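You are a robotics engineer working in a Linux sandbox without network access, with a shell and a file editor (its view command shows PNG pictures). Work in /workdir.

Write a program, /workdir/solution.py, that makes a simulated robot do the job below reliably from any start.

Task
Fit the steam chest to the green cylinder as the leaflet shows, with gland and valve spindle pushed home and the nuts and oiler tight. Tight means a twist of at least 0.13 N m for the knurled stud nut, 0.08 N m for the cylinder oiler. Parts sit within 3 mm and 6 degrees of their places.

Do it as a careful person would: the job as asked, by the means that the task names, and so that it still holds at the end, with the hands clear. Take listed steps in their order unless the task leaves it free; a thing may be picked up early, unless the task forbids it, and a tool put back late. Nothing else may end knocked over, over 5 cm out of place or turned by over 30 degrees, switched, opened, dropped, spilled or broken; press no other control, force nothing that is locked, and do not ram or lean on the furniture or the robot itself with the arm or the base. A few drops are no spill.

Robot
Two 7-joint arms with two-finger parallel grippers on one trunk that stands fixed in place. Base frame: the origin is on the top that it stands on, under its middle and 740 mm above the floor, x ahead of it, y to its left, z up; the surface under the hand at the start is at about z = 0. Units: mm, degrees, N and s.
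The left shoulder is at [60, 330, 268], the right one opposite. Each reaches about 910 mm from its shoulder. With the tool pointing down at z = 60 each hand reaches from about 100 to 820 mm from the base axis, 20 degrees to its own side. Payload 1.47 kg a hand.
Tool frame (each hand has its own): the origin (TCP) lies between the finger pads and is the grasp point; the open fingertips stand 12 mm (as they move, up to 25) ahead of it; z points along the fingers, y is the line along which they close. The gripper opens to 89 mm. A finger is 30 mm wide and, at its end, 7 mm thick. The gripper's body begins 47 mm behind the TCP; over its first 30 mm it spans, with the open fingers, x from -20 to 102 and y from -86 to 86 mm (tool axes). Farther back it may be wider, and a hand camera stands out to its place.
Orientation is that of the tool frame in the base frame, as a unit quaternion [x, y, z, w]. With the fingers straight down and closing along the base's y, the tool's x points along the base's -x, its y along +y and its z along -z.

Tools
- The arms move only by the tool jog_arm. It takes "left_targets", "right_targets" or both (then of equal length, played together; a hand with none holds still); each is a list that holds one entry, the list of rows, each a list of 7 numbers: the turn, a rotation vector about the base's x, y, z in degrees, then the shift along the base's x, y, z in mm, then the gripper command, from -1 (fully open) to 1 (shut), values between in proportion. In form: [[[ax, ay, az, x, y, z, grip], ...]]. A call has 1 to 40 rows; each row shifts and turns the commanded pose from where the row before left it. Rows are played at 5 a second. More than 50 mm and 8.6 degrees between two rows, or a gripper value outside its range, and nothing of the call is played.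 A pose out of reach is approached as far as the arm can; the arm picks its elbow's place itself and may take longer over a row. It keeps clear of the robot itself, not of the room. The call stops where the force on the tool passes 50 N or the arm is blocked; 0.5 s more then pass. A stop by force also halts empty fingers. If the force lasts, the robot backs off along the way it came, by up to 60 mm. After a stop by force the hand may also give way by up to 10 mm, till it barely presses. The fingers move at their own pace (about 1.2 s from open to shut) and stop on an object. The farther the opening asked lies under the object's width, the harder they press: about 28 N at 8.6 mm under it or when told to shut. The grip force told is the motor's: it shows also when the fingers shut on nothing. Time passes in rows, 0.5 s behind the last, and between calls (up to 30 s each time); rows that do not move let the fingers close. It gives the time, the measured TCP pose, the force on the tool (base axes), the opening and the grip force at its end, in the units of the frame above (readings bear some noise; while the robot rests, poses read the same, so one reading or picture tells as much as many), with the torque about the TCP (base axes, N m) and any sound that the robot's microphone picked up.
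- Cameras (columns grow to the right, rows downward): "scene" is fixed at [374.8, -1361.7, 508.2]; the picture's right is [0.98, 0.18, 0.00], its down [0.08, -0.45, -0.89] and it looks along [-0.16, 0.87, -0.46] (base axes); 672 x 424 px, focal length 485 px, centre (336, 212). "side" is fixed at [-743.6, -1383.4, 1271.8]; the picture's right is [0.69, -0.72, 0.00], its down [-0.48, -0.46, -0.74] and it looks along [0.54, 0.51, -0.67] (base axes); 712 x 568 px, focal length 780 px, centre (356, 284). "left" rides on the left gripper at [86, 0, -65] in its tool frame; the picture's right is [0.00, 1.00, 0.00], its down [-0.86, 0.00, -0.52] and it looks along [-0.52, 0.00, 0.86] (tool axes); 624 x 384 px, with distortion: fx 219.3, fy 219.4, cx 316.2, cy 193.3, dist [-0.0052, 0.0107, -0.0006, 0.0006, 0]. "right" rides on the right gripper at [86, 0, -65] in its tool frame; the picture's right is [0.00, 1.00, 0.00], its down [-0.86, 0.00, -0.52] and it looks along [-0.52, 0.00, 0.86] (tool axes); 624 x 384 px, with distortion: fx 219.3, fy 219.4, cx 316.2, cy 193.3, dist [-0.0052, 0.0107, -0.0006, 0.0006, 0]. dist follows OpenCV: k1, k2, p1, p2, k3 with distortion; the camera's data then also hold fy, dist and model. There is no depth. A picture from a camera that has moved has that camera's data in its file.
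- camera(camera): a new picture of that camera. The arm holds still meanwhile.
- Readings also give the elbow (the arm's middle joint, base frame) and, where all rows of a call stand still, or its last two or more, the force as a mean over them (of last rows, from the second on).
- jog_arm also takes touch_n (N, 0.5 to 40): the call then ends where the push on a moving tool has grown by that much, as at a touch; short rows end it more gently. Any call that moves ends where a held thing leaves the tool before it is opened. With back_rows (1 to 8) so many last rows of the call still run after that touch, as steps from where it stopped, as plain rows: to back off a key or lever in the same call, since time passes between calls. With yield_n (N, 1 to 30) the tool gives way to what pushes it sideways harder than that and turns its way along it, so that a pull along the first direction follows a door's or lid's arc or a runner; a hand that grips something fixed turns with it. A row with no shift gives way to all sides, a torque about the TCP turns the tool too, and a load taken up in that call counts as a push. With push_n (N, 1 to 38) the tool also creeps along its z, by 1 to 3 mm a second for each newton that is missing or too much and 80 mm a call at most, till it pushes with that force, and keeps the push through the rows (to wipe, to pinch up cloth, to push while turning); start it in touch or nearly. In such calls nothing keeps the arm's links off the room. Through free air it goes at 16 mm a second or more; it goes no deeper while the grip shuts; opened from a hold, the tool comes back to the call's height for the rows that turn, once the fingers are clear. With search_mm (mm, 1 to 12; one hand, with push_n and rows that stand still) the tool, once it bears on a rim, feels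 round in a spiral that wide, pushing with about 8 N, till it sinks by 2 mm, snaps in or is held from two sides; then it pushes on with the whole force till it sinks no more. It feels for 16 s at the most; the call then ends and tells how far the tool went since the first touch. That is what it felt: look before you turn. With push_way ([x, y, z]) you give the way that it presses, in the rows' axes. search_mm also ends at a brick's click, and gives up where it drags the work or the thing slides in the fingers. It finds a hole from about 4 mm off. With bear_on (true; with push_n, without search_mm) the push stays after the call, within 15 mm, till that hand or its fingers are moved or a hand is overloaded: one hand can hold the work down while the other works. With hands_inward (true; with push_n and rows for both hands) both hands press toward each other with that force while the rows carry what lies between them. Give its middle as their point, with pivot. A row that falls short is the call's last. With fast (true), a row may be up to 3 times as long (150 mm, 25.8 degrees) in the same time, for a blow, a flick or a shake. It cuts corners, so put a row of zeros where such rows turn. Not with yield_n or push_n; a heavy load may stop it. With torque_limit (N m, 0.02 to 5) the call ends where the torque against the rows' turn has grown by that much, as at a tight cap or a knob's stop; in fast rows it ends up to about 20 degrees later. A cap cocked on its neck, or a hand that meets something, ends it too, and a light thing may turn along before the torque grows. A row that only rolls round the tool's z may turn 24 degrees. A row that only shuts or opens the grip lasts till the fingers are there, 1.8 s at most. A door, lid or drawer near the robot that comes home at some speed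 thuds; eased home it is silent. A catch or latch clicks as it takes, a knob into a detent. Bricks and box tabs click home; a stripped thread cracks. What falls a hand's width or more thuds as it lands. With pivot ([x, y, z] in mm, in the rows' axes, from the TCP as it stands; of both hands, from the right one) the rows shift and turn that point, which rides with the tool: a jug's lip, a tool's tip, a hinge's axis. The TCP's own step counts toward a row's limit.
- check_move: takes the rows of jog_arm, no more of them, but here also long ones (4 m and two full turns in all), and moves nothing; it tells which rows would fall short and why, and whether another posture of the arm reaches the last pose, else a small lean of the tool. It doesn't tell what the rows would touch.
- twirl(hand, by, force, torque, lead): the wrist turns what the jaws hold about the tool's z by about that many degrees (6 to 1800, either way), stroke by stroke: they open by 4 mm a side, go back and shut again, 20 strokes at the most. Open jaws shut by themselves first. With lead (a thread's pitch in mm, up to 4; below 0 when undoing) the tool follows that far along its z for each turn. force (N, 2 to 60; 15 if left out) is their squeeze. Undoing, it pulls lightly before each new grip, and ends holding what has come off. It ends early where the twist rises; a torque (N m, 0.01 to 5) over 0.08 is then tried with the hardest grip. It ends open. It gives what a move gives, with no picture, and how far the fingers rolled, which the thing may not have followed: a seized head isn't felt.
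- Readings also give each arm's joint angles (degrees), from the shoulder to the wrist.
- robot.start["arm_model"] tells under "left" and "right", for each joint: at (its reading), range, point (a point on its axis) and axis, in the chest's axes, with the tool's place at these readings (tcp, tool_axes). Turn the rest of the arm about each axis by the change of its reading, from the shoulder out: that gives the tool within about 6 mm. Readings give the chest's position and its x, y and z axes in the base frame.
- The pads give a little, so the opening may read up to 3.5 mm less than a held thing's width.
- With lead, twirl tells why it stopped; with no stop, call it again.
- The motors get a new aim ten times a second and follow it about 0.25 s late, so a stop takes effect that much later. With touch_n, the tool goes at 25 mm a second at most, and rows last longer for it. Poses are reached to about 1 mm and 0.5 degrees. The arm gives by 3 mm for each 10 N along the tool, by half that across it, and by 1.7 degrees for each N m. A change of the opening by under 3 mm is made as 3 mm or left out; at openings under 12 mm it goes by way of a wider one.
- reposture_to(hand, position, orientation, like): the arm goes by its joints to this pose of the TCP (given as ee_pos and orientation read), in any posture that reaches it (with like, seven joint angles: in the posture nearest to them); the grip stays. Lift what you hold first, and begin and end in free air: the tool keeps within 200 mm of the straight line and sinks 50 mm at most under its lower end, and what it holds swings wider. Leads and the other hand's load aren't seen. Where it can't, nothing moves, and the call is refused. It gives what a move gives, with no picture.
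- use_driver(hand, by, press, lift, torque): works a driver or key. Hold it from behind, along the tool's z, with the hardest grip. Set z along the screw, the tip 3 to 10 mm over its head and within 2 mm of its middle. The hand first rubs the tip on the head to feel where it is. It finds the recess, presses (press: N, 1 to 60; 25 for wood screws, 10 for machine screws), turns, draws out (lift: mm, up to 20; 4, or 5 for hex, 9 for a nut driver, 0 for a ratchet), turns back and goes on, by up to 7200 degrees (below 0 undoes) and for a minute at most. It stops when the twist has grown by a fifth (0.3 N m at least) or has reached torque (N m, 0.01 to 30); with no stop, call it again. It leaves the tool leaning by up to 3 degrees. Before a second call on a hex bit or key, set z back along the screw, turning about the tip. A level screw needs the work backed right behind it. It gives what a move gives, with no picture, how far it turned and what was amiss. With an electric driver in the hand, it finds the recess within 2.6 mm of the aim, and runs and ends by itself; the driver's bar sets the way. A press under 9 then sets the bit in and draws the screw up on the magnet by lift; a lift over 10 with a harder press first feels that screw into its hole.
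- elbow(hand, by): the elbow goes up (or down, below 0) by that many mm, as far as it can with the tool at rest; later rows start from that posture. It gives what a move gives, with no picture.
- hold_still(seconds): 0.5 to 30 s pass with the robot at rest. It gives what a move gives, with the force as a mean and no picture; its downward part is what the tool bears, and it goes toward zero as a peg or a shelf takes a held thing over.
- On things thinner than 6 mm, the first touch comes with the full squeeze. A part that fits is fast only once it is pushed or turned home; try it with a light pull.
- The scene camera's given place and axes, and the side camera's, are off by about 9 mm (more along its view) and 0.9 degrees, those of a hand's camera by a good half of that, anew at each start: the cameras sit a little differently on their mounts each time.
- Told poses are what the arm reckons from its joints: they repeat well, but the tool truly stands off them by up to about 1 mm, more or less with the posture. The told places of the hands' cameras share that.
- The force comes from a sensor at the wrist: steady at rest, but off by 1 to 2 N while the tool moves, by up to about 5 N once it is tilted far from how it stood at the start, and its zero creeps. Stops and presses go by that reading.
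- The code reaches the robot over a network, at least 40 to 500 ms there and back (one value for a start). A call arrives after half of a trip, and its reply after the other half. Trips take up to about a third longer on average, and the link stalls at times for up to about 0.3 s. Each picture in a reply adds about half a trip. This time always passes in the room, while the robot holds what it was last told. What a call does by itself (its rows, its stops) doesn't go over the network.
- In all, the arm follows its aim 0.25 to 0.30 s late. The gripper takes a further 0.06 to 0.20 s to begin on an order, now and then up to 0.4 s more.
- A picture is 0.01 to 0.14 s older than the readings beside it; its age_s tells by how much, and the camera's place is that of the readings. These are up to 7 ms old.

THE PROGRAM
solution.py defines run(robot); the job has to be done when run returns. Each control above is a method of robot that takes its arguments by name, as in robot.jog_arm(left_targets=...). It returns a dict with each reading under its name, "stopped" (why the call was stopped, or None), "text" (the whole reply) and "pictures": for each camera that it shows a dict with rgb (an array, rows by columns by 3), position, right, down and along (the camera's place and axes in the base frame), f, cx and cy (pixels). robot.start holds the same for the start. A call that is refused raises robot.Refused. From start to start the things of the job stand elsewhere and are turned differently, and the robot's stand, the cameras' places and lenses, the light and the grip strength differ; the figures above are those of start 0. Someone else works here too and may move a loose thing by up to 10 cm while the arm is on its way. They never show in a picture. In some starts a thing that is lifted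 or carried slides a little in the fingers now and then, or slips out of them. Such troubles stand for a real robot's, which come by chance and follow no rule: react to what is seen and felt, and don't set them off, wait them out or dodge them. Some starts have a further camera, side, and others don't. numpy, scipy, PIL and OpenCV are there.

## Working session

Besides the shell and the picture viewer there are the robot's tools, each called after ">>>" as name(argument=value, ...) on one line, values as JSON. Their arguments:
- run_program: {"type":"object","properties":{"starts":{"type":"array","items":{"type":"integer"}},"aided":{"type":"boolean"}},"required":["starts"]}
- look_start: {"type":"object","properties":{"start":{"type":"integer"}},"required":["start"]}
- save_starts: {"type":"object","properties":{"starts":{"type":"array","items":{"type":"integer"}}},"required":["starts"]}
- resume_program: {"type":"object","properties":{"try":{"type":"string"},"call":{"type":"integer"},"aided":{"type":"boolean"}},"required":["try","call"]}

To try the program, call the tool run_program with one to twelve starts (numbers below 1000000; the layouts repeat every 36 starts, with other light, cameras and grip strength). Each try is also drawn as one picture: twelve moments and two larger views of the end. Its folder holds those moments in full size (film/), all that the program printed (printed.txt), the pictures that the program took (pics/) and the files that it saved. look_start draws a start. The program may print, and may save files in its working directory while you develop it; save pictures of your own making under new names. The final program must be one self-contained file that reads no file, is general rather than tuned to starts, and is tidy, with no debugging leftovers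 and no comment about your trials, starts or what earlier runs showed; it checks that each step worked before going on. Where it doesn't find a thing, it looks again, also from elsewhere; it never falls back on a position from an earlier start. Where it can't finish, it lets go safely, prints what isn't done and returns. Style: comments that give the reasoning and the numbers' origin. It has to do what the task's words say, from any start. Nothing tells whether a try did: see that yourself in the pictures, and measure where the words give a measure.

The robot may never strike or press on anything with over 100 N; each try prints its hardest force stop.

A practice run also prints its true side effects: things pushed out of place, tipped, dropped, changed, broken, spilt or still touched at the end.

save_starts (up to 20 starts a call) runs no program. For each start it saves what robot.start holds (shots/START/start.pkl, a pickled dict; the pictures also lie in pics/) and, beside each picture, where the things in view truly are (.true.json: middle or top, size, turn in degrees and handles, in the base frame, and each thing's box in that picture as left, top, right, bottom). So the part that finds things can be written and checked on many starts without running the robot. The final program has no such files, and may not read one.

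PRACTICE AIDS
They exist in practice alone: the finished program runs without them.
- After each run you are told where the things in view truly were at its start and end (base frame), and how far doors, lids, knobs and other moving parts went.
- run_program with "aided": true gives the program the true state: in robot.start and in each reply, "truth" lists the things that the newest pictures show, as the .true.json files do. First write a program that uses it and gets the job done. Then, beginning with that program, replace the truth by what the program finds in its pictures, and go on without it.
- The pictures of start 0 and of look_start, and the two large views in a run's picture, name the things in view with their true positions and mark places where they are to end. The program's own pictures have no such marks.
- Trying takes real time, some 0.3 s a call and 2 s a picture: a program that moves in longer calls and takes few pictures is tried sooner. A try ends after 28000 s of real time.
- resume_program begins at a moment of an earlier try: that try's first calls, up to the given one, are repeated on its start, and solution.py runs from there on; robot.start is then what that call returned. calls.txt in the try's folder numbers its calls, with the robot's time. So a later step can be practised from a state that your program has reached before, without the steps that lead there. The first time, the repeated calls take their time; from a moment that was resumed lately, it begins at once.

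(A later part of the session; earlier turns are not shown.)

```bash
cd /workdir; cat src/f_job.py
```

```text
# ------------------------------------------------------------------------------------------
# Knowing where things are, and moving them about
# ------------------------------------------------------------------------------------------
class Bench:
    """The two arms, and what is known of the things before them."""

    def __init__(self, robot):
        self.left, self.right = self.arms = [Arm(robot, "left"), Arm(robot, "right")]
        self.cylinder = None
        self.fitted = []        # the parts on it, in the leaflet's order
        self.parts = []         # all others
        self.stands = []        # the gaskets' rack and the spindle's rest
        self.heights = None     # of the leaflet and the other kits
        self.ready = self.bore_known = False
        self.searches = 0

    def assembly(self):
        return [self.cylinder] * bool(self.cylinder) + self.fitted

    def loose(self, kind=None):
        """The parts that are known to lie somewhere."""
        return [part for part in self.parts if kind in (None, part.kind) and not part.lost
                and not any(part is arm.holding for arm in self.arms)]

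    def things(self, without=None):
        return [thing for thing in self.assembly() + self.loose() + self.stands
                if thing is not without]

    def ground(self, without=None):
        return Ground(self.things(without), self.heights)

    def park(self, arm):
        """Out to the arm's own side, clear of the other arm wherever that may work."""
        side = np.sign(arm.shoulder[1])
        if not arm.parked:
            arm.opening = FULL_OPENING
            self.go(arm, tool_pose((160, 690 * side, 300), 180 + 60 * side))
            arm.parked = True

    def use(self, arm):
        self.park(self.left if arm is self.right else self.right)

    def go(self, arm, goal, then=()):
        if not any(arm.travel(goal, self.ground(), then, berth) for berth in (0, 50, 110)):
            raise Setback(f"the {arm.side} arm finds no way")

    def clear_of_ground(self, arm, tool, room=10):
        """A tool pose, raised if need be until the hand and its load have that much room."""
        sink = self.ground().room(apply(tool, arm.body()), room)
        return moved(tool, max(0, room - sink) * Z)

    # ---- taking stock --------------------------------------------------------------------
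    def survey(self, x=330, z=250):
        """Pictures of the whole mat from above, every 230 mm. The kit lies within about half
        a metre of the cylinder, which stands before the robot."""
        views, middle = [], self.cylinder and self.cylinder.pose[1, 3]
        for arm, side in ((self.left, 1), (self.right, -1)):
            for y in side * np.array([115, 345, 575, 805]):
                far = abs(y) > 400 and side > 0 if middle is None else abs(y - middle) > 600
                self.use(arm)
                arm.opening = FULL_OPENING
                if not far and arm.travel(tool_pose((x, y, z), 180 + 90 * side, -20), self.ground()):
                    views.append(arm.look())
                    for cylinder in find(views[-1], ["cylinder"]) if middle is None else ():
                        middle = cylinder.pose[1, 3] if cylinder.score > 1.3 else None
        return views

    def take_stock(self, views, as_laid_out):
        """The loose parts are those that the views show best, as many as the kit has left.
        Earlier ones that they don't show make up the number."""
        found, assembly = [], self.assembly()
        for view in views:
            for part in find(view, list(HOLDS), assembly, as_laid_out):
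                part.score += 0.4 * share_in_sight(view, part, assembly) \
                    - norm(part.centre - view.camera[:3, 3]) / 1500
                if abs(part.centre[1] - self.cylinder.pose[1, 3]) < 620:
                    found.append(part)
        found, earlier = best_apart(found), [] if as_laid_out else self.parts
        earlier = [part for part in earlier if not any(
            other.kind == part.kind and overlap(part, other) for other in found)]
        self.parts, self.bore_known = [], False
        for part in found + sorted(earlier, key=lambda p: not (p.lost or perched(p))):
            if sum(other.kind == part.kind for other in self.fitted + self.parts) < COUNTS[part.kind]:
                self.parts.append(part)
        self.stands = [] if as_laid_out else self.stands
        for part in self.parts:
            if on_stand(part) and (as_laid_out or not any(overlap(s, part) for s in self.stands)):
                part.stand = Thing(STANDS[part.kind], part.pose)
                self.stands.append(part.stand)
        heights = map_the_rest(views, self.things())
        self.heights = heights if as_laid_out else np.minimum(self.heights, heights)

    def set_up(self):
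        """Find the cylinder and the parts, and calibrate both cameras on them."""
        views = []
        for x in (330, 220, 420):
            views += self.survey(x)
            if self.cylinder is None:
                found = best_apart([thing for view in views for thing in find(view, ["cylinder"])])
                if not found:
                    continue
                self.cylinder = found[0]
                self.cylinder.pose = found[0].pose @ pose(yaw=90 - 90 * rod_end(views, found[0]))
                self.take_stock(views, True)
            for arm in (self.right, self.left):
                views += [] if arm.calibrated else self.calibrate(arm)
            self.take_stock(views, True)
            if len(self.parts) == sum(COUNTS.values()) - 1:
                break
        if self.cylinder is None:
            raise Setback("the cylinder is nowhere to be seen")
        self.ready = True

    def calibrate(self, arm):
        """Calibrate on the cylinder or, if that is far from this arm, on one of the plates.
        Returns the views taken."""
        def awkwardness(thing):
            return abs(norm((thing.pose[:3, 3] - arm.shoulder)[:2]) - 400) \
                - 150 * (thing is self.cylinder)

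        self.use(arm)
        plates = [part for part in self.loose() if part.kind in ("gasket", "chest", "cover")]
        for anchor in sorted([self.cylinder] + plates, key=awkwardness):
            views, away = [], heading(anchor.pose[:3, 3] - arm.shoulder)
            for yaw, aside in ((90, -40), (90, 40), (180, 0), (270, 0)):
                z = 160 if anchor is self.cylinder else anchor.centre[2] + 100
                tool = tool_pose((*anchor.pose[:2, 3], z), away + yaw) @ pose((-10, aside, 0))
                if arm.travel(self.clear_of_ground(arm, tool), self.ground()):
                    views.append(arm.look())
            before, copy = arm.mount_error, anchor.at(anchor.pose)
            if len(views) >= 3 and calibrate(views, copy) > 0.55:
                anchor.pose, arm.calibrated = copy.pose, True
                return views
            arm.mount_error = before
        raise Setback(f"the {arm.side} camera could not be calibrated")

    # ---- looking closely -----------------------------------------------------------------
    def measure_assembly(self, view, search=True):
        """Fit the cylinder, and the parts on it within their play. It stands loose, so it is
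        searched for farther off if it is not where it was. Without a search it is only adjusted
        by as much as the arm's errors change over a short way."""
        cylinder, riders, held = self.cylinder, self.fitted, view.arm.holding
        others, before = self.things() + [held] * bool(held), [t.pose for t in self.assembly()]
        if len(view.visible_edges(cylinder, others, riders)[0]) < 50:
            return
        spreads = {cylinder: np.array([1.5, 1.5, 0.7, 0.1, 0.1, 0.7]) * (1 if search else 0.4),
                   **{part: [0.3, 0.3, 0.1, 0.1, 0.1, 0.3] for part in riders}}
        near, far, enough = (4, 0.5, 1.5, 0.75), (110, 2, 21, 3), 0.4
        for scans in ([near], [far, near]) if search else [[]]:
            for reach, spacing, *turns in scans:
                level = pose((*cylinder.pose[:2, 3], 0), heading(cylinder.pose[:, 0]))
                carry(cylinder, riders, level)
                view.scan(cylinder, lattice((X, reach, spacing), (Y, reach, spacing)),
                          lattice((Z, *turns)), others, riders)
            fit_edges([view], spreads, others)
            support = view.support(cylinder, others, riders)
            note("assembly", ps(cylinder.pose), round(support, 2), len(view.visible_edges(cylinder, others, riders)[0]))
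            if support > enough:
                return
            enough = max(0.45, support + 0.2)
            for thing, at in zip(self.assembly(), before):
                thing.pose = at

    def now_lies(self, part, at):
        """Note a part's pose. As long as it lies as it was laid out, that shows its stand's."""
        if norm(np.r_[difference(part.pose, at)]) > 15:
            part.stand, part.failed_grips = None, []
        part.pose, part.lost = at, False
        if part.stand:
            part.stand.pose = at

    def notice(self, view, wanted):
        """Follow up the loose parts around the wanted one: they may have been moved. Returns
        whether the view shows the wanted one."""
        if perched(wanted):
            self.measure_assembly(view)
        known, seen, doubtful = self.assembly(), [], []
        unhidden = view.unhidden(known)
        for part in self.loose():
            if norm(part.centre - wanted.centre) < 150 and share_in_sight(view, part, known) > 0.5:
                copy = part.at(part.pose)
                sharpen(view, copy, known)
                edges = view.support(copy, known)
                copy.score = edges + likeness(view, copy, unhidden)
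                if copy.score > 1.45 or edges > (0.5 if perched(part) else 0.85):
                    self.now_lies(part, copy.pose)
                    seen.append(part)
                elif copy.score > 1.05 and edges > 0.5:
                    doubtful.append(copy)
        missed = [part for part in self.loose() if part not in seen and not perched(part)
                  and norm(part.centre - wanted.centre) < 260]
        kinds = sorted({part.kind for part in missed})
        for found in best_apart(doubtful + find(view, kinds, known + seen)):
            same = [part for part in self.parts if part.kind == found.kind and part not in seen]
            part = min(same, key=lambda p: norm(p.centre - found.centre), default=None)
            if part in missed and norm(part.centre - found.centre) < 150 and (
                    found.score > 1.3 or part is wanted and overlap(part, found)):
                self.now_lies(part, found.pose)
                self.bore_known &= part.kind != "chest"
                seen.append(part)
        for chest in seen:
            end = bore_end(view, chest, known + self.loose()) if chest.kind == "chest" else 0
            if end:
                chest.pose, self.bore_known = chest.pose @ pose(yaw=90 - 90 * end), True
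        return wanted in seen

    def views_of(self, point, sides):
        """Pictures of a point, each from one of the sides (headings from it to the camera),
        taken by whichever arm gets there more easily."""
        options = []
        for arm, side, lean in itertools.product(self.arms, sides, (0, -20, 20)):
            # The camera is then 200 mm away, and looks down at 50 degrees.
            tool = tool_pose(point, side + 180, lean) @ pose((40, 0, -90))
            options.append((arm.strain(tool) + 0.5 * abs(lean) + 40 * arm.parked, len(options),
                            arm, side, tool))
        done = []
        for strain, _, arm, side, tool in sorted(options):
            if strain < np.inf and side not in done:
                self.use(arm)
                arm.opening = FULL_OPENING
                if arm.travel(self.clear_of_ground(arm, tool), self.ground()):
                    done.append(side)
                    yield arm.look()

    def look_for(self, part):
        """Look from three sides at where a part was last known to be, and failing that over
        the whole mat. Each search takes other sides than the one before."""
        self.searches += 1
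        sides, place = 35 * self.searches + np.array([0, 90, 180, 270]), part.centre
        if part.lost:
            # It may have come to lie on top of anything near, so the hand stays above that.
            place[2] = self.ground().height(place, 35) + 15
        for second_look in (False, True):
            views = []
            for view in itertools.islice(self.views_of(place, sides), 3):
                if not part.lost and self.notice(view, part):
                    return
                if not views and norm((place - self.cylinder.centre)[:2]) < 120:
                    self.measure_assembly(view)
                views.append(view)
            part.lost, self.bore_known = True, self.bore_known and part.kind != "chest"
            found = make_out(views, part.kind, place, self.things()) if len(views) > 1 else None
            note("make_out", part.kind, found and (ps(found.pose), np.round(found.detail, 2), perched(found)))
            if found:
                self.now_lies(part, found.pose)
                if second_look or norm(found.centre - place) < 70:
                    return
            place, sides = found.centre if found else place * (1, 1, 0), sides + 45
            part.lost = True
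        self.take_stock(self.survey((330, 220, 420)[self.searches % 3], 210), False)
        raise Setback(f"the {part.kind} is not where it was")

    def find_bore(self, chest):
        ends = heading(chest.pose[:, 0]) + np.array([0, 180, 35, 215, -35, 145])
        for view in self.views_of(chest.centre, ends):
            if not self.notice(view, chest):
                self.look_for(chest)
            if self.bore_known:
                return
        raise Setback("neither end of the chest could be seen")

    # ---- handling ------------------------------------------------------------------------
    def pick_up(self, part, goals, screwed=False):
        """Close the fingers on a part so that it can be brought to one of the goals. Returns
        the plan, or None if no arm has such a grip."""
        out_of_reach, seen_by, seen_from = [], None, None
        for looks in itertools.count():
            if part.kind == "chest" and not self.bore_known:
                self.find_bore(part)
            for plan in plans(self.arms, part, goals, self.ground(part), screwed):
                arm, tool = plan.arm, part.pose @ plan.grip
                if not any(other is arm and norm(difference(at, tool)[1]) < 8
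                           for other, at in out_of_reach):
                    self.use(arm)
                    arm.opening = plan.opening
                    if arm.travel(above(tool), self.ground(), [tool, above(tool, 32)]):
                        break
                    out_of_reach.append((arm, tool))
            else:
                return None
            # The arm's errors change with its posture, so the last look is from about here. If
            # the part won't show from here, the looks from other sides have to do.
            if looks == 4 or arm is seen_by and norm(np.r_[difference(seen_from, arm.aim)]) < 35:
                self.grasp(plan, part)
                return plan
            seen_from = arm.aim
            seen_by = arm if self.notice(arm.look(), part) else self.look_for(part)

    def grasp(self, plan, part):
        """Come down on a part, and close the fingers."""
        arm, tool, width = plan.arm, part.pose @ plan.grip, plan.hold.width
        note("grasp", part.kind, plan.hold[:2], "pinch" * (plan.hold is PINCH), tp(tool), plan.lift)
        part.failed_grips.append((arm, tool))       # until it has worked
        if plan.hold is PINCH:
            # The fingertips advance by 2 mm as they close, which presses them to the ground.
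            arm.move(above(tool, 4), step=4, touch_n=6)
            arm.move(above(tool, -5), step=1, touch_n=2, touching=True)
            there = arm.tool[2, 3] < tool[2, 3] + 1
        else:
            arm.move(tool, step=4, touch_n=6)
            there = norm(difference(arm.tool, tool)[0]) < 2.5
        if there:
            # The fingers press hardest from 8.6 mm under the width on.
            arm.grip(width - 10 if width > 24 else 0)
        if not there or not -4.5 < arm.width - width < 2:
            part.lost = True
            raise Setback(f"the fingers did not get hold of the {part.kind}")
        # The fingers centre it between them; along the pads, it is where the hand came to stop.
        off = apply(inv(arm.tool), tool[:3, 3]) * (1, 0, plan.hold is not PINCH)
        arm.holding, arm.in_hand, arm.held_width = part, moved(inv(plan.grip), off), arm.width
        arm.taken_from, part.stand = None if perched(part) else part.pose, None
        part.failed_grips.pop()

    @staticmethod
    def lift(arm):
        arm.shift(6 * Z, step=3, touching=True)
        arm.move(above(arm.aim, 26), step=8)

    def measure_load(self, view):
        """Where the held part really is. It can slide between the pads and swing about the
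        closing direction, but little else. Returns whether it could be made out."""
        arm, part = view.arm, view.arm.holding
        (x, y, z), axes = view.tool[:3, :3].T, arm.in_hand[:3, :3]
        pads = apply(inv(arm.in_hand), tip_reach(arm.width) * Z)
        motions = np.array([np.r_[size * way, ORIGIN] for size, way in zip((1.5, 0.4, 0.8), axes)]
                           + [np.r_[np.radians(size) * np.cross(pads, way), size * way]
                              for size, way in zip((0.3, 0.8, 0.4), axes)]).T
        for shifts, turns, spread, enough in (
                (lattice((x, 3, 0.3), (y, 1.2, 0.3)), [ORIGIN], motions, 0.5),
                (lattice((x, 12, 0.7), (z, 10, 1)), lattice((y, 24, 3)), 2 * motions, 0.4)):
            part.pose = view.tool @ arm.in_hand
            if match(view, part, shifts, turns, spread, self.assembly()) > enough:
                measured = inv(view.tool) @ part.pose
                shift, degrees = difference(arm.in_hand, measured)
                if part.kind == "gland":        # it goes into its bore at any roll
                    arm.in_hand = measured @ pose(roll=-degrees @ measured[:3, 0])
                elif part.kind != "valve" or norm(shift) > 2.5 or norm(degrees) > 3:
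                    # The valve's distance shows poorly: unless it has slid, the grip tells more.
                    arm.in_hand = measured
                return True
        return False

    @staticmethod
    def let_go(arm):
        """Open by 5 mm a side, and lift the hand off."""
        arm.holding = arm.way_out = None
        arm.grip(arm.width + 12)
        arm.move(above(arm.aim, 10), step=4, touching=True)
        arm.move(above(arm.aim, 35), step=15, touching=True)

    def put_down(self, arm, goal, berth=0):
        """Set the held part down at a pose on the bench; False if the arm can't get there."""
        part, tool = arm.holding, goal @ inv(arm.in_hand)
        if not arm.travel(moved(tool, 30 * Z), self.ground(), [moved(tool, 10 * Z)], berth):
            return False
        seen = self.measure_load(arm.look())
        tool = goal @ inv(arm.in_hand)
        if not arm.move(moved(tool, 5 * Z), step=5, touch_n=6):
            arm.move(moved(tool, -2 * Z), step=1, touch_n=2, touching=True)
        self.now_lies(part, goal)
        part.lost = not seen or arm.tool[2, 3] > tool[2, 3] + 3
        self.let_go(arm)
        return True

    def clear_hands(self):
        """After a setback, bring both hands out into free air. What one of them still holds is
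        put back, or else on a free spot, or at worst on whatever is under it."""
        for arm in self.arms:
            part, arm.aim = arm.holding, arm.tool
            if not part and not arm.parked and self.ground().room(apply(arm.aim, arm.body()), 10) < 30:
                self.let_go(arm)
            if part and arm.way_out is not None:
                self.withdraw(arm)
            if part:
                as_held = moved(part.pose, -part.centre * (1, 1, 0)
                                - apply(part.pose, part.shape.corners)[:, 2].min() * Z)
                goals = [pose(spot, yaw) @ as_held for yaw in (0, 90, -90, 180)
                         for spot in self.free_spots(part)]
                if not any(goal is not None and self.put_down(arm, goal)
                           for goal in [arm.taken_from] + goals):
                    arm.shift((20 - arm.aim[2, 3]) * Z, step=4, touch_n=4, touching=True)
                    self.let_go(arm)
                    part.lost = True
                part.lost |= perched(part)

    @staticmethod
    def withdraw(arm):
        """Take a part back along the way to its seat."""
        arm.move(arm.way_out, step=3, touch_n=10, touching=True)
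        arm.way_out = None

    def crowding(self, part, spots):
        """For each spot, a cost for what would be in the hand's way if the part lay there."""
        ground, ways = self.ground(part), Shape.spokes(Z, 16)
        under, beside, around = (
            np.max([ground.height(spots + r * way, 12) for r in radii for way in ways], 0)
            for radii in (np.arange(0, part.shape.radius + 6, 12), part.shape.radius + np.array([15, 35]),
                          range(60, 141, 20)))
        robot = np.minimum(column_gap(spots), norm(spots, axis=1) + 60)
        return 2000 * (under > 1) + 15 * beside + 2 * around + 3 * np.maximum(0, 290 - robot)

    def free_spots(self, part):
        """Three places with room for a part, near it and in easy reach of the arm that works
        at the cylinder."""
        spots = patch(range(200, 441, 20), self.cylinder.pose[1, 3] + np.arange(-300, 301, 20))
        cost, chosen = self.crowding(part, spots) + 0.5 * norm(spots - part.centre, axis=1), []
        for spot in spots[np.argsort(cost)]:
            if len(chosen) < 3 and all(norm(spot - other) > 90 for other in chosen):
                chosen.append(spot)
        return chosen

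    def rearrange(self, part):
        """Set a part down in the open, the right way up. If one move can't do that, tip it part
        of the way, or turn it so that the hand can come at it from the side of its top. Returns
        whether there is a grip for that."""
        places = []
        for (number, spot), (resting, _), yaw in itertools.product(
                enumerate(self.free_spots(part)), RESTING[part.kind], range(0, 360, 45)):
            at = pose(spot, yaw) @ resting
            shift, degrees = difference(part.pose, at)
            if not on_stand(part.at(at)) and (norm(shift) > 60 or norm(degrees) > 40):
                wrist = spot + WRIST * unit(at[:3, 2] + 1.1 * Z)
                cost = 10 * number + min(100, *(arm.strain_at(wrist) for arm in self.arms))
                if at[2, 2] < 0.9:
                    cost += 150 + 50 * (angle_between(at[2, :3], part.pose[2, :3]) < 20)
                places.append((at, cost))
        plan = self.pick_up(part, places)
        if plan is None:
            return False
        self.lift(plan.arm)
        if not any(self.put_down(plan.arm, plan.goal, berth) for berth in (0, 50)):
            raise Setback(f"the {plan.arm.side} arm finds no way")
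        return True

    def push(self, part, pushes):
        """Push a part with the shut fingertips. Each of the pushes to choose from is a cost, the
        place where the tips start, and a shift. Returns the shift that they made, or None if
        there is no room for any."""
        ground, around, options = self.ground(part), self.ground(), []
        for (cost, place, shift), yaw, lean in itertools.product(
                pushes, range(0, 360, 15), (0, 20, -20, 35, -35, -50)):
            tool = tool_pose(place + 15 * np.sin(np.radians(abs(lean))) * Z, yaw, lean) \
                @ pose(-tip_reach(0) * Z)
            fingers = apply(tool, finger_points(0))
            if around.room(fingers, 3) > 1:
                cost += 0.3 * abs(lean) + nearness(fingers)
                options += [(cost + arm.strain(tool) + arm.strain(moved(tool, shift))
                             + 12 * arm.parked, arm, tool, shift) for arm in self.arms]
        for cost, arm, tool, shift in sorted(options, key=lambda option: option[0]):
            if cost < np.inf and all(
                    ground.room(apply(at, finger_points(0)), 3) > 1 and body_cost(at, 0, ground) < np.inf
                    for at in (moved(tool, t * shift) for t in np.linspace(0, 1, 4))):
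                self.use(arm)
                arm.opening = 0
                if arm.travel(above(tool), around, [tool, moved(tool, shift)]):
                    note("shove", part.kind, tp(tool), shift)
                    if not arm.move(tool, step=4, touch_n=5):
                        arm.shift(shift, step=4, touch_n=7)     # too little to move the cylinder
                    made = (arm.tool - tool)[:3, 3] @ unit(shift)
                    arm.move(above(moved(arm.aim, -5 * unit(shift))), step=10, touching=True)
                    return max(made, 0) * unit(shift)
        return None

    def shove(self, part):
        """Slide a part that the fingers can't get round some 60 mm into the open, but not back
        to where it came from. Returns whether there is room for that."""
        ground, corners = self.ground(part), apply(part.pose, part.shape.corners)
        ways, pushes = Shape.spokes(Z, 12), []
        foot = np.r_[part.centre[:2], max(corners[:, 2].min(), 0)]
        for way, crowding in zip(ways, self.crowding(part, foot * (1, 1, 0) + 60 * ways)):
            path = np.vstack([corners + d * way for d in (20, 35, 50, 65)])
            if not part.stand and way @ part.shoved > -0.1 and nearness(path) < 80 \
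                    and ground.height(path).max() < foot[2] + 1:
                behind = foot + (((corners - foot) @ way).min() - 19) * way + 3 * Z
                pushes.append((0.2 * crowding, behind, 72 * way))
        made, part.shoved = self.push(part, pushes), ORIGIN
        if made is not None:
            part.shoved = unit(made)
            part.pose = moved(part.pose, max(norm(made) - 9, 0) * part.shoved)
        return made is not None

    def tip_over(self, cover):
        """No grip can right the cover if it rests on a long edge. If it stands on that, it is
        toppled on to its underside. If it leans on its nipple, one end is pressed down, and then
        it can be gripped across. Returns whether that was needed and done."""
        across, top = cover.pose[2, 1], cover.pose[:3, 2]
        if cover.kind != "cover" or abs(across) < 0.4 or top[2] > 0.3:
            return False
        if abs(across) > 0.9:
            pushes = [(0, cover.centre + 16 * Z + 32 * top, -62 * top)]
        else:
            pushes = [(0, apply(cover.pose, (38 * end, 0, 0)) + 25 * Z, -40 * Z) for end in (-1, 1)]
        cover.lost = self.push(cover, pushes) is not None
        return cover.lost

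    def neighbours(self, part):
        """The parts that lie within a finger's width of one, the nearest first."""
        gaps = {other: norm(other.centre - part.centre) - other.shape.radius - part.shape.radius
                for other in self.loose() if other is not part and not other.stand}
        return sorted((other for other in gaps if gaps[other] < 35), key=gaps.get)

    def choose(self, kind):
        """The part of this kind to take next. One that has fallen may lie in the way, so it
        goes first."""
        for x in (330, 220, 420):
            if not any(part.kind == kind for part in self.parts):
                self.take_stock(self.survey(x, 210), False)
        part = min((part for part in self.parts if part.kind == kind), default=None,
                   key=lambda p: (not p.lost, not perched(p), norm(p.centre - self.cylinder.centre)))
        if part is None:
            raise Setback(f"no {kind} is to be seen")
        if part.lost:
            self.look_for(part)
        return part

    def fetch(self, part, seats, screwed):
        """Close the fingers on a part, ready for one of the seats. Returns the plan and that seat."""
        for _ in range(6):
            if part.lost:
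                self.look_for(part)
            cylinder = self.cylinder.pose       # as it is known now; it may be measured anew
            plan = self.pick_up(part, [(cylinder @ seat, 0) for seat in seats], screwed)
            if plan:
                return plan, inv(cylinder) @ plan.goal
            if not (self.tip_over(part) or self.rearrange(part) or self.shove(part)
                    or any(map(self.rearrange, self.neighbours(part)))):
                break
        part.lost = True        # perhaps it does not lie as it seemed to
        raise Setback(f"there is no grip from which the {part.kind} can be fitted")
```

```bash
cd /workdir; cat src/g_steps.py; cat dev/x11.py; cat dev/run.py; cat dev/shim.py
```

```text
# ------------------------------------------------------------------------------------------
# The assembly
# ------------------------------------------------------------------------------------------
def any_yaw(place, step):
    return [pose(place, yaw) for yaw in range(0, 360, step)]


def any_roll(place, step):
    return [pose(place, roll=roll) for roll in range(0, 360, step)]


# A step of the leaflet, in the cylinder's frame. The part goes to one of its seats along way,
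# from lead mm before it, where it is still 4 to 6 mm clear. It counts as fitted within slack of
# its seat. One that is screwed on goes the last mm on a thread, until it takes the twist.
Step = collections.namedtuple("Step", "name kind seats way lead slack thread pitch twist",
                              defaults=(0, 0, 0))
STEPS = [
    Step("the first gasket", "gasket", any_yaw(78 * Z, 180), -Z, 56, (2, 2, 1.5)),
    # The chest's window leaves the valve 1 mm on either side.
    Step("the slide valve", "valve", any_yaw(78 * Z, 180), -Z, 8, (1.9, 1.15, 1.5)),
    Step("the chest", "chest", [pose(80 * Z)], -Z, 54, (2, 2, 1.5)),
    Step("the gland", "gland", any_roll((48, 0, 93), 60), -X, 18, (2.5, 2.5, 2.5)),
    Step("the valve spindle", "spindle", any_roll((62, 0, 93), 20), -X, 110, (3, 2.5, 2.5)),
    Step("the second gasket", "gasket", any_yaw(106 * Z, 180), -Z, 28, (2, 2, 2)),
    Step("the cover", "cover", any_yaw(108 * Z, 180), -Z, 26, (2, 2, 2)),
    *(Step(f"nut {number}", "nut", any_yaw(stud + 116 * Z, 30), -Z, 18, (2.5, 2.5, 2), 5, 0.8, 0.13)
      for number, stud in enumerate(STUDS, 1)),
    Step("the oiler", "oiler", any_yaw(126 * Z, 30), -Z, 12, (2.5, 2.5, 2), 3.5, 1.0, 0.08),
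]


class Job(Bench):
    TRIES = 10      # for each step

    # ---- where a part stands, compared with its seat -------------------------------------
    def offset(self, part, step):
        """The seat nearest to a part, and the part's shift and angle from it. A part with many
        seats is round, and may stand turned any way about its axis."""
        at = inv(self.cylinder.pose) @ part.pose
        seat = min(step.seats, key=lambda seat: norm(difference(seat, at)[1]))
        shift, degrees = difference(seat, at)
        return seat, shift, norm(np.cross(degrees, step.way) if len(step.seats) > 2 else degrees)

    def seated(self, part, step, more_slack=0):
        _, shift, angle = self.offset(part, step)
        beyond = np.clip(shift @ step.way, 0, 2)        # it can't be: that is the camera's error
        return (np.abs(shift - beyond * step.way) - more_slack < step.slack).all() and angle < 4

    def on_its_way(self, part, step):
        """Whether a part is on its studs or in its bore, so that it can't be lifted away."""
        _, shift, angle = self.offset(part, step)
        return step.kind != "valve" and angle < 10 and norm(np.cross(shift, step.way)) < 4 \
            and -4 < -shift @ step.way < step.lead - 5

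    def look_at_seat(self, arm, seat, grip, then=()):
        """A picture with the seat under the camera and any load out of the line of sight. The
        hand is turned as it is for fitting, so that the arm's errors are much the same."""
        at = self.cylinder.pose @ seat
        tool = rigid((at @ grip)[:3, :3], at[:3, 3]) @ pose((-45, 0, -80))
        if arm.holding and arm.holding.kind == "gland":     # it could fall into the open chest
            out = self.cylinder.pose[:3, 0]
            tool = moved(tool, max(0, 75 - (tool - self.cylinder.pose)[:3, 3] @ out) * out)
        self.go(arm, self.clear_of_ground(arm, tool), then)
        return arm.look()

    def measure_at_seat(self, view, part, step):
        """Find a part at its seat or on the way there; returns whether it shows. Only the valve
        has no guide, and can be far off sideways."""
        seat, others = self.offset(part, step)[0], self.things()
        x, y, z = self.cylinder.pose[:3, :3].T
        way, reach = self.cylinder.pose[:3, :3] @ step.way, min(step.lead - 5, 30) / 2
        part.pose = self.cylinder.pose @ seat
        if step.kind == "valve":
            edges = match(view, part, lattice((x, 18, 0.5), (y, 5, 0.5)), lattice((z, 6, 2)),
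                          [1, 1, 0.3, 0.3, 0.3, 1.5], others)
        else:
            edges = match(view, part, lattice((way, reach, 0.5), (y, 0.5, 0.5)) - reach * way,
                          [ORIGIN], [0.7, 0.7, 0.7, 1, 1, 1], others)
        colours = likeness(view, part, view.unhidden([view.arm.holding] * bool(view.arm.holding)))
        note("seated", part.kind, *self.offset(part, step)[1:], round(edges, 2), round(colours, 2))
        return edges > 0.45 and edges + colours > 0.9

    def views_of_assembly(self, point, sides=(0, 45, -45, 90, -90)):
        return self.views_of(point, heading(self.cylinder.pose[:, 0]) + np.array(sides))

    def in_place(self, part, step, first_views=(), more_slack=0):
        """Whether a part is seen in its place, before two looks have shown it out of place or
        four not at all. How far the gland and the spindle are in shows best from the side."""
        views = self.views_of_assembly(part.centre) if step.way[2] else \
            self.views_of_assembly(self.cylinder.pose[:3] @ (65, 0, 93, 1), (90, -90, 60, -60))
        elsewhere, at = [], part.pose
        for view in itertools.islice(itertools.chain(first_views, views), 4):
            self.measure_assembly(view)
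            if self.measure_at_seat(view, part, step):
                if self.seated(part, step, more_slack):
                    part.lost = False
                    return True
                elsewhere.append(part.pose)
                if len(elsewhere) == 2:
                    break
        part.pose, part.lost = (elsewhere[-1], False) if elsewhere else (at, True)
        return False

    # ---- bringing a part to its seat -----------------------------------------------------
    def tool_before(self, arm, step, seat, distance):
        """Where the tool is when its load is that far from its seat."""
        return self.cylinder.pose @ pose(-distance * step.way) @ seat @ inv(arm.in_hand)

    def distance_left(self, arm, step, seat):
        return float((seat - inv(self.cylinder.pose) @ arm.tool @ arm.in_hand)[:3, 3] @ step.way)

    def go_to_start(self, arm, step, seat):
        start = self.tool_before(arm, step, seat, step.lead)
        arm.move(moved(start, max(arm.aim[2, 3] - start[2, 3], 0) * Z), step=20)
        arm.way_out = start
        if not arm.move(start, step=5, touch_n=5):
            arm.true_up(start)

    def take_aim(self, arm, step, seat):
        """Carry the load to the start of its way, measuring it and the assembly as it nears."""
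        for _ in range(2):      # once more if the cylinder proves to have been moved
            before = self.cylinder.centre
            view = self.look_at_seat(arm, seat, inv(arm.in_hand), [
                self.tool_before(arm, step, seat, distance) for distance in (step.lead, 0)])
            self.measure_load(view)
            self.measure_assembly(view)
            if norm(self.cylinder.centre - before) < 8:
                break
        self.go_to_start(arm, step, seat)
        # A level way starts far from that view, and nothing guides the valve.
        if step.way[2] == 0 or step.kind == "valve":
            view = arm.look()
            self.measure_load(view)
            self.measure_assembly(view, search=False)
            self.go_to_start(arm, step, seat)

    def slide_in(self, arm, step, seat, stop):
        """Advance the load at 6 mm a second until it bears, or is stop mm from its seat. The
        play on the studs is 0.7 mm and the arm is no truer than that, so a part often catches;
        from there on it is steered by feel alone. Returns whether it got there."""
        way, zero = self.cylinder.pose[:3, :3] @ step.way, arm.wrench
        left, catches = self.distance_left(arm, step, seat), 0
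        for _ in range(12):
            before = left
            arm.shift((left - (stop or -2)) * way, step=1.2, touch_n=3, touching=True)
            arm.relax(zero, way)
            left = self.distance_left(arm, step, seat)
            note("slide", step.kind, round(left, 1), (arm.wrench - zero).ravel())
            catches = catches + 1 if left > before - 1 else 1
            # The distance is good to 2 mm or so; in doubt, a part is there if it goes no farther.
            # The spindle may also have slid along the pads, which the camera can hardly tell.
            arrived = left < stop + (1.8 if catches == 1 else 8 if step.kind == "spindle" else 3.5)
            if arrived or catches > 4:
                break
            # Before it has entered, a part may be farther off than its play.
            arm.wiggle(way, 1.4 + 0.4 * (catches - 1) * (left > step.lead - 8))
            arm.relax(zero, way)
        if arrived and step.kind == "valve":
            arm.true_up(self.tool_before(arm, step, seat, 0))
        if arrived and step.way[2] == 0:
            # Push it home, with half of the force that would shift the cylinder. Then ease
            # off, or it would spring back when let go.
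            arm.press([arm.aim] * 6, 6, way)
            arm.shift(0.3 * min((arm.force - zero[0]) @ way, 0) * way, touching=True)
            note("eased", round(self.distance_left(arm, step, seat), 1), (arm.wrench - zero).ravel())
        return arrived

    def insert(self, plan, step, seat):
        """Bring the held part to its seat, or to the start of its thread."""
        arm = plan.arm
        for _ in range(3):
            if arm.way_out is None:
                self.take_aim(arm, step, seat)
            if self.slide_in(arm, step, seat, step.thread or plan.lift):
                return
            if step.kind == "spindle" and self.distance_left(arm, step, seat) < 28:
                return          # it would drag the gland out with it; push_home does the rest
            self.withdraw(arm)
        raise Setback(f"the {step.kind} catches on its way in")

    def screw_down(self, plan, step, seat):
        """Turn the part between the fingers until it is tight."""
        arm, planned = plan.arm, inv(plan.grip)
        shift, degrees = difference(arm.in_hand, planned)
        arm.holding = arm.way_out = None
        if norm(shift) > 2 or norm(degrees[:2]) > 2:
            # It has slid in the fingers, which have to turn about its axis.
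            part_at, arm.in_hand = arm.tool @ arm.in_hand, planned
            arm.grip(plan.opening)
            arm.move(part_at @ plan.grip, step=2, angle=2, touch_n=6, touching=True)
        axis, took_twist = arm.tool[:3, 3], 0

        def twirl(degrees, over):
            # The strokes drift off the axis, and follow the pitch even if the part does not. The
            # fingers must not come to rub on the cover, which would pass for the twist.
            z = arm.tool[2, 3] + max(0, 0.5 - self.distance_left(arm, step, seat))
            upright = tool_pose((*axis[:2], z), attitude(arm.tool)[0])
            if norm(np.r_[difference(arm.tool, upright)]) > 1.2:
                arm.move(upright, touching=True)
            return arm.twirl(degrees, step.twist + over, step.pitch)

        for _ in range(9):
            if twirl(1200, 0.005) < np.inf:
                # The wrist's reading scatters by 0.02 N m, so one stroke goes well over the
                # twist, or as far as the pads grip. After that the part has to stand fast.
                twirl(45, 0.06)
                took_twist += 1
                if twirl(45, 0.015) < 8 or took_twist == 4:
                    return
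        raise Setback(f"the {step.kind} does not get tight")

    def bring(self, part, step):
        """Take a part, fit it and let go. Returns a view of it."""
        near = self.on_its_way(part, step) or self.seated(part, step, more_slack=5)
        plan, seat = self.fetch(part, [self.offset(part, step)[0]] if near else step.seats,
                                step.twist > 0)
        arm = plan.arm
        if not self.on_its_way(part, step):
            self.lift(arm)
            self.insert(plan, step, seat)
        elif self.distance_left(arm, step, seat) > (step.thread or plan.lift) + 1:
            arm.way_out = self.tool_before(arm, step, seat, step.lead)
            self.insert(plan, step, seat)
        if step.twist:
            self.screw_down(plan, step, seat)
        self.let_go(arm)
        part.pose, arm.opening = self.cylinder.pose @ seat, FULL_OPENING
        return self.look_at_seat(arm, seat, plan.grip)

    def push_home(self, part, step):
        """Push the gland or the spindle in with the edge of the shut fingers, whose tips reach
        5 mm below its axis. Returns a view of it."""
        seat, out = step.seats[0], max(self.offset(part, step)[1][0], 0)
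        end = part.shape.corners[:, 0].max()
        grips = [tool_pose((end + 15, 0, tip_reach(0) - 5), yaw) for yaw in (180, 0)]
        for arm, grip in sorted(itertools.product(self.arms, grips), key=lambda option: (
                option[0].strain(self.cylinder.pose @ seat @ option[1]) + 40 * option[0].parked)):
            self.use(arm)
            arm.opening, arm.in_hand = 0, inv(grip)
            start, home = (self.tool_before(arm, step, seat, d) for d in (out + 8, 0))
            if arm.travel(moved(start, 30 * Z), self.ground(), [start, home]):
                if not arm.move(start, step=4, touch_n=5):
                    self.slide_in(arm, step, seat, 0)
                arm.shift(4 * self.cylinder.pose[:3, 0], step=2, touching=True)
                arm.shift(30 * Z, step=10, touching=True)
                arm.opening = FULL_OPENING
                return self.look_at_seat(arm, seat, grip)
        raise Setback(f"neither arm can get at the {step.kind}")

    # ---- the job as a whole --------------------------------------------------------------
    def unfit(self, part):
        self.fitted.remove(part)
        self.parts.append(part)
        part.step = None

    def take_off(self, part):
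        """Take the last part off the assembly again, and set it down."""
        step = part.step
        self.unfit(part)
        arm = self.fetch(part, [self.offset(part, step)[0]], False)[0].arm
        arm.way_out = moved(arm.aim, -step.lead * self.cylinder.pose[:3, :3] @ step.way)
        self.clear_hands()

    def review(self):
        """Nothing holds the valve, or the gland without the spindle, so they may be knocked out
        of place. Then what has been fitted since is taken off again."""
        for part in self.fitted:
            last = part is self.fitted[-1]
            if (part.kind == "valve" or part.kind == "gland" and last) \
                    and not self.in_place(part, part.step, more_slack=0 if last else 0.8):
                while self.fitted[-1] is not part:
                    self.take_off(self.fitted[-1])
                self.unfit(part)
                raise Setback(f"the {part.kind} has been knocked out of place")

    def dig_out(self):
        """The gland is small enough to fall into the open chest, where the fingers can't follow.
        Then the chest comes off again, and the valve too if need be."""
        while 0 < len(self.fitted) < 4 and any(part.kind == "gland" for part in self.parts):
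            gland = self.choose("gland")
            x, y, z = apply(inv(self.cylinder.pose), gland.centre)
            if abs(x) > 40 or abs(y) > PLATE[1] or z < 70 or self.rearrange(gland):
                return
            if len(self.fitted) == 1:
                raise Setback("the gland lies between the studs, out of the fingers' reach")
            self.take_off(self.fitted[-1])
            gland.lost = True

    def fit(self, step, again):
        part, views = self.choose(step.kind), []
        # The chest may push the valve as it comes down, and later on the spindle holds it.
        if not perched(part) and (len(self.fitted) == 3 or again and 2 <= len(self.fitted) <= 4):
            self.review()
        elif again:
            for view in itertools.islice(self.views_of_assembly(self.cylinder.centre + 30 * Z), 1):
                self.measure_assembly(view)
        if step.way[2] == 0 and self.on_its_way(part, step):
            views = [self.push_home(part, step)]
        elif step.twist or not self.seated(part, step):
            views = [self.bring(part, step)]
        if not self.in_place(part, step, views):
            raise Setback(f"the {step.kind} is not in its place")
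        self.parts.remove(part)
        self.fitted.append(part)
        part.step = step
        if step is STEPS[-1]:
            # The gland and the spindle are only pushed in, and can work out while the nuts are
            # tightened. So the spindle, whose head bears on the gland, is pushed home once more.
            spindle = self.fitted[4]
            self.unfit(spindle)
            self.in_place(spindle, STEPS[4])

    def undone(self):
        return [step for step in STEPS if not any(part.step is step for part in self.fitted)]

    def work(self, errors):
        """Go through the steps. After a setback the hands are cleared, and the step is taken up
        again from what is seen then."""
        setbacks, trouble = collections.Counter(), False
        while self.undone() and max(setbacks.values(), default=0) < self.TRIES:
            step = self.undone()[0]
            note("=====", len(self.fitted) + 1, step.name)
            try:
                if trouble:
                    self.clear_hands()
                    self.dig_out()
                if not self.ready:
                    self.set_up()
                self.fit(self.undone()[0], trouble)
                trouble = False
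            except errors as error:
                print(f"Setback with {step.name}: {error}.")
                note("SETBACK", error)
                setbacks[step.name] += 1
                trouble = True


def run(robot):
    job, errors = Job(robot), (Setback, robot.Refused)
    job.work(errors)
    for tidy_up in (job.clear_hands, *(functools.partial(job.park, arm) for arm in job.arms)):
        try:
            tidy_up()
        except errors as error:
            print(f"While clearing the hands: {error}.")
    undone = ", ".join(step.name for step in job.undone())
    print(f"Not fitted: {undone}." if undone else "The steam chest is fitted.")
# only fetch the awkwardly placed parts, with the assembly imagined
def _work(job,errors):
    job.set_up(); note('parts',len(job.parts),[(p.kind,p.centre[:2].round().tolist()) for p in job.parts],'cyl',job.cylinder.pose[:2,3]); done=[]
    for k,step in enumerate(STEPS):
        P=[p for p in job.parts if p.kind==step.kind and p not in done]
        if not P: note('MISSING',step.kind); continue
        part=min(P,key=lambda p:norm(p.centre-job.cylinder.centre)); done.append(part); c=part.centre
        gap,mast,cyl=column_gap(c[None])[0],norm(c[:2]),norm((c-job.cylinder.pose[:3,3])[:2])
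        if gap<(160 if step.twist else 130) or mast<115 or step.twist and cyl<105 or norm(c[:2])>760:
            note('=====',k+1,step.name,c.round(),round(gap),round(mast),round(cyl))
            for attempt in range(2):
                try:
                    if part.lost: job.look_for(part)
                    plan,seat=job.fetch(part,step.seats,step.twist>0); job.lift(plan.arm); note('FETCHED',step.name)
                    job.clear_hands(); break
                except errors as e:
                    note('SETBACK',e)
                    try: job.clear_hands()
                    except errors as e: note('SETBACK2',e)
        if k<7: job.stands.append(Thing(step.kind,job.cylinder.pose@step.seats[0]))
Job.work=_work
import traceback, base64
SPY=None
def note(*a):
    if a[0]=='=====':
        SPY.note(*a,'cpu %.0f real %.0f'%(_time.process_time(),_time.time()-SPY.t0))
        if a[1]>=LAST: raise Enough()
        if SPY.job.ready and not any(x.holding for x in SPY.job.arms): dump(SPY.job,a[1],SPY)
    else: SPY.note('   #',*a)
    if a[0]=='SETBACK' and not isinstance(a[1],Setback): SPY.note(traceback.format_exc())
class Enough(BaseException): pass
def dump(job,k,spy):
    def th(t): return (t.kind,t.pose,t.lost,t.step and [s.name for s in STEPS].index(t.step.name),t.stand and job.stands.index(t.stand))
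    st=dict(cyl=job.cylinder.pose,parts=[th(t) for t in job.fitted+job.parts],stands=[(s.kind,s.pose) for s in job.stands],heights=job.heights[::5,::5].astype(np.uint8),bore=job.bore_known,
      arms=[{n:getattr(a,n) for n in ('mount_error','mat_colour','aim','landings','opening','parked','told_mount','shoulder','roll_sign')} for a in job.arms])
    pickle.dump(st,open('s%02d_%d.pkl'%(k,spy.n),'wb'))
def restore(job,robot,st):
    job.arms=[]
    for side,d in zip(('left','right'),st['arms']):
        a=Arm.__new__(Arm); a.__dict__.update(d); a.robot=robot; a.side=side; a.holding=a.in_hand=a.way_out=a.taken_from=None; a.calibrated=True; job.arms.append(a)
    r=robot.hold_still(seconds=.5)
    for a in job.arms: a.reply=r
    job.left,job.right=job.arms
    job.cylinder=Thing('cylinder',st['cyl']); job.parts=[]; job.fitted=[]; job.stands=[Thing(k,p) for k,p in st['stands']]; job.searches=0; job.ready=True
    for k,p,lost,s,sd in st['parts']:
        t=Thing(k,p); t.lost=lost; t.step=None if s is None else STEPS[s]; t.stand=None if sd is None else job.stands[sd]; (job.parts if s is None else job.fitted).append(t)
    job.heights=np.kron(st['heights'],np.ones((5,5))).astype(np.float32); job.bore_known=st['bore']
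_init=Job.__init__
def __init(job,robot):
    if STATE:
        import zlib; restore(job,robot,pickle.loads(zlib.decompress(base64.b64decode(STATE))))
    else: _init(job,robot)
    SPY.arms={a.side:a for a in job.arms}; SPY.job=job
Job.__init__=__init
_run=run
def run(robot):
    global SPY
    SPY=spy=Spy(robot)
    try: _run(spy)
    except Enough: pass
    except Exception as e:
        spy.note(traceback.format_exc()); print('CRASH',repr(e))
    print(round(spy.clock),'s; real',round(_time.time()-spy.t0),'cpu',round(_time.process_time()))
Job.TRIES=5


# ---- dev shim ----
import pickle, time as _time, os as _os
np.set_printoptions(precision=2, suppress=True, linewidth=170)
def ps(m): return np.r_[m[:3,3],Rotation.from_matrix(m[:3,:3]).as_euler('ZYX',degrees=True)]
def tp(m): return np.r_[m[:3,3],attitude(m)]
KIND={'green cylinder':'cylinder','copper gasket':'gasket','slide valve':'valve','steam chest':'chest','brass gland':'gland','valve spindle':'spindle','chest cover':'cover','knurled stud nut':'nut','cylinder oiler':'oiler'}
def from_truth(t):
    k=KIND.get(t['name'])
    if not k: return None
    R=pose(yaw=t['yaw'])
    if k=='oiler' and t['tilt']>45: R=pose(yaw=t['yaw']+180,pitch=86)
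    mid=SHAPES[k].middle if k!='cylinder' else np.array([19,0,65])
    R[:3,3]=np.array(t['centre'])-R[:3,:3]@mid
    return Thing(k,R)
class Spy:
    def __init__(s,r):
        s.r=r; s.start=r.start; s.Refused=r.Refused; s.n=0; s.log=open('log.txt','w'); s.truth=r.start.get('truth',[]); s.clock=0; s.t0=_time.time(); s.arms={}; s.npic=0; s.job=None
    def note(s,*a): print(*a,file=s.log,flush=True)
    def __getattr__(s,name):
        f=getattr(s.r,name)
        def call(**k):
            s.n+=1
            try: r=f(**k)
            except s.Refused as e:
                s.note(s.n,name,'REFUSED',e); raise
            s.clock=r.get('clock',s.clock)
            if r.get('truth'): s.truth=r['truth']
            h=k.get('hand') or k.get('camera') or ('left' if 'left_targets' in k else 'right')
            o={a:(np.round(b,2).tolist() if not isinstance(b,(str,bool)) else b) for a,b in k.items() if 'targets' not in a and a not in('hand','camera')}
            if name=='camera':
                a=s.arms.get(h); s.npic+=1
                d={'picture':r['pictures'][h],'truth':r.get('truth'),'side':h}
                if a: d.update(width=a.width,told_mount=a.told_mount,mount_error=a.mount_error,holding=a.holding and a.holding.kind,in_hand=a.in_hand)
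                j=getattr(s,'job',None)
                if j and j.cylinder: d['things']=[(t.kind,t.pose,[x.name for x in STEPS].index(t.step.name) if t.step else 'lost' if t.lost else None) for t in [j.cylinder]+j.fitted+j.parts+j.stands]
                ok,png=cv2.imencode('.png',d['picture']['rgb']); d['picture']=dict(d['picture'],rgb=png)
                pickle.dump(d,open('v%04d.pkl'%s.n,'wb')); s.note(s.n,'camera',h)
            elif name=='check_move': s.note(s.n,'check',h,len(k[h+'_targets'][0]),r['text'][:170].replace('\n',' '))
            elif h+'_ee_pos' in r:
                m=rigid(Rotation.from_quat(r[h+'_orientation']).as_matrix(),r[h+'_ee_pos']); a=s.arms.get(h)
                ex=[l for l in r['text'].split('\n') if not l.startswith(('left','right','chest','clock','stopped','stops so','joints allow'))]
                s.note(s.n,'%.0fs'%s.clock,name[:5],h[0],len(k[h+'_targets'][0]) if h+'_targets' in k else '',o or '',tp(m).round(1),'e',(m[:3,3]-a.aim[:3,3]).round(1) if a else '','F',r[h+'_force'],'T',r[h+'_wrist_torque'],'w',r[h+'_width'],'J7',r[h+'_joint angles'][6],'el',round(r[h+'_elbow'][2]),(r['stopped'] or '')[:100],ex or '')
            return r
        return call
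```

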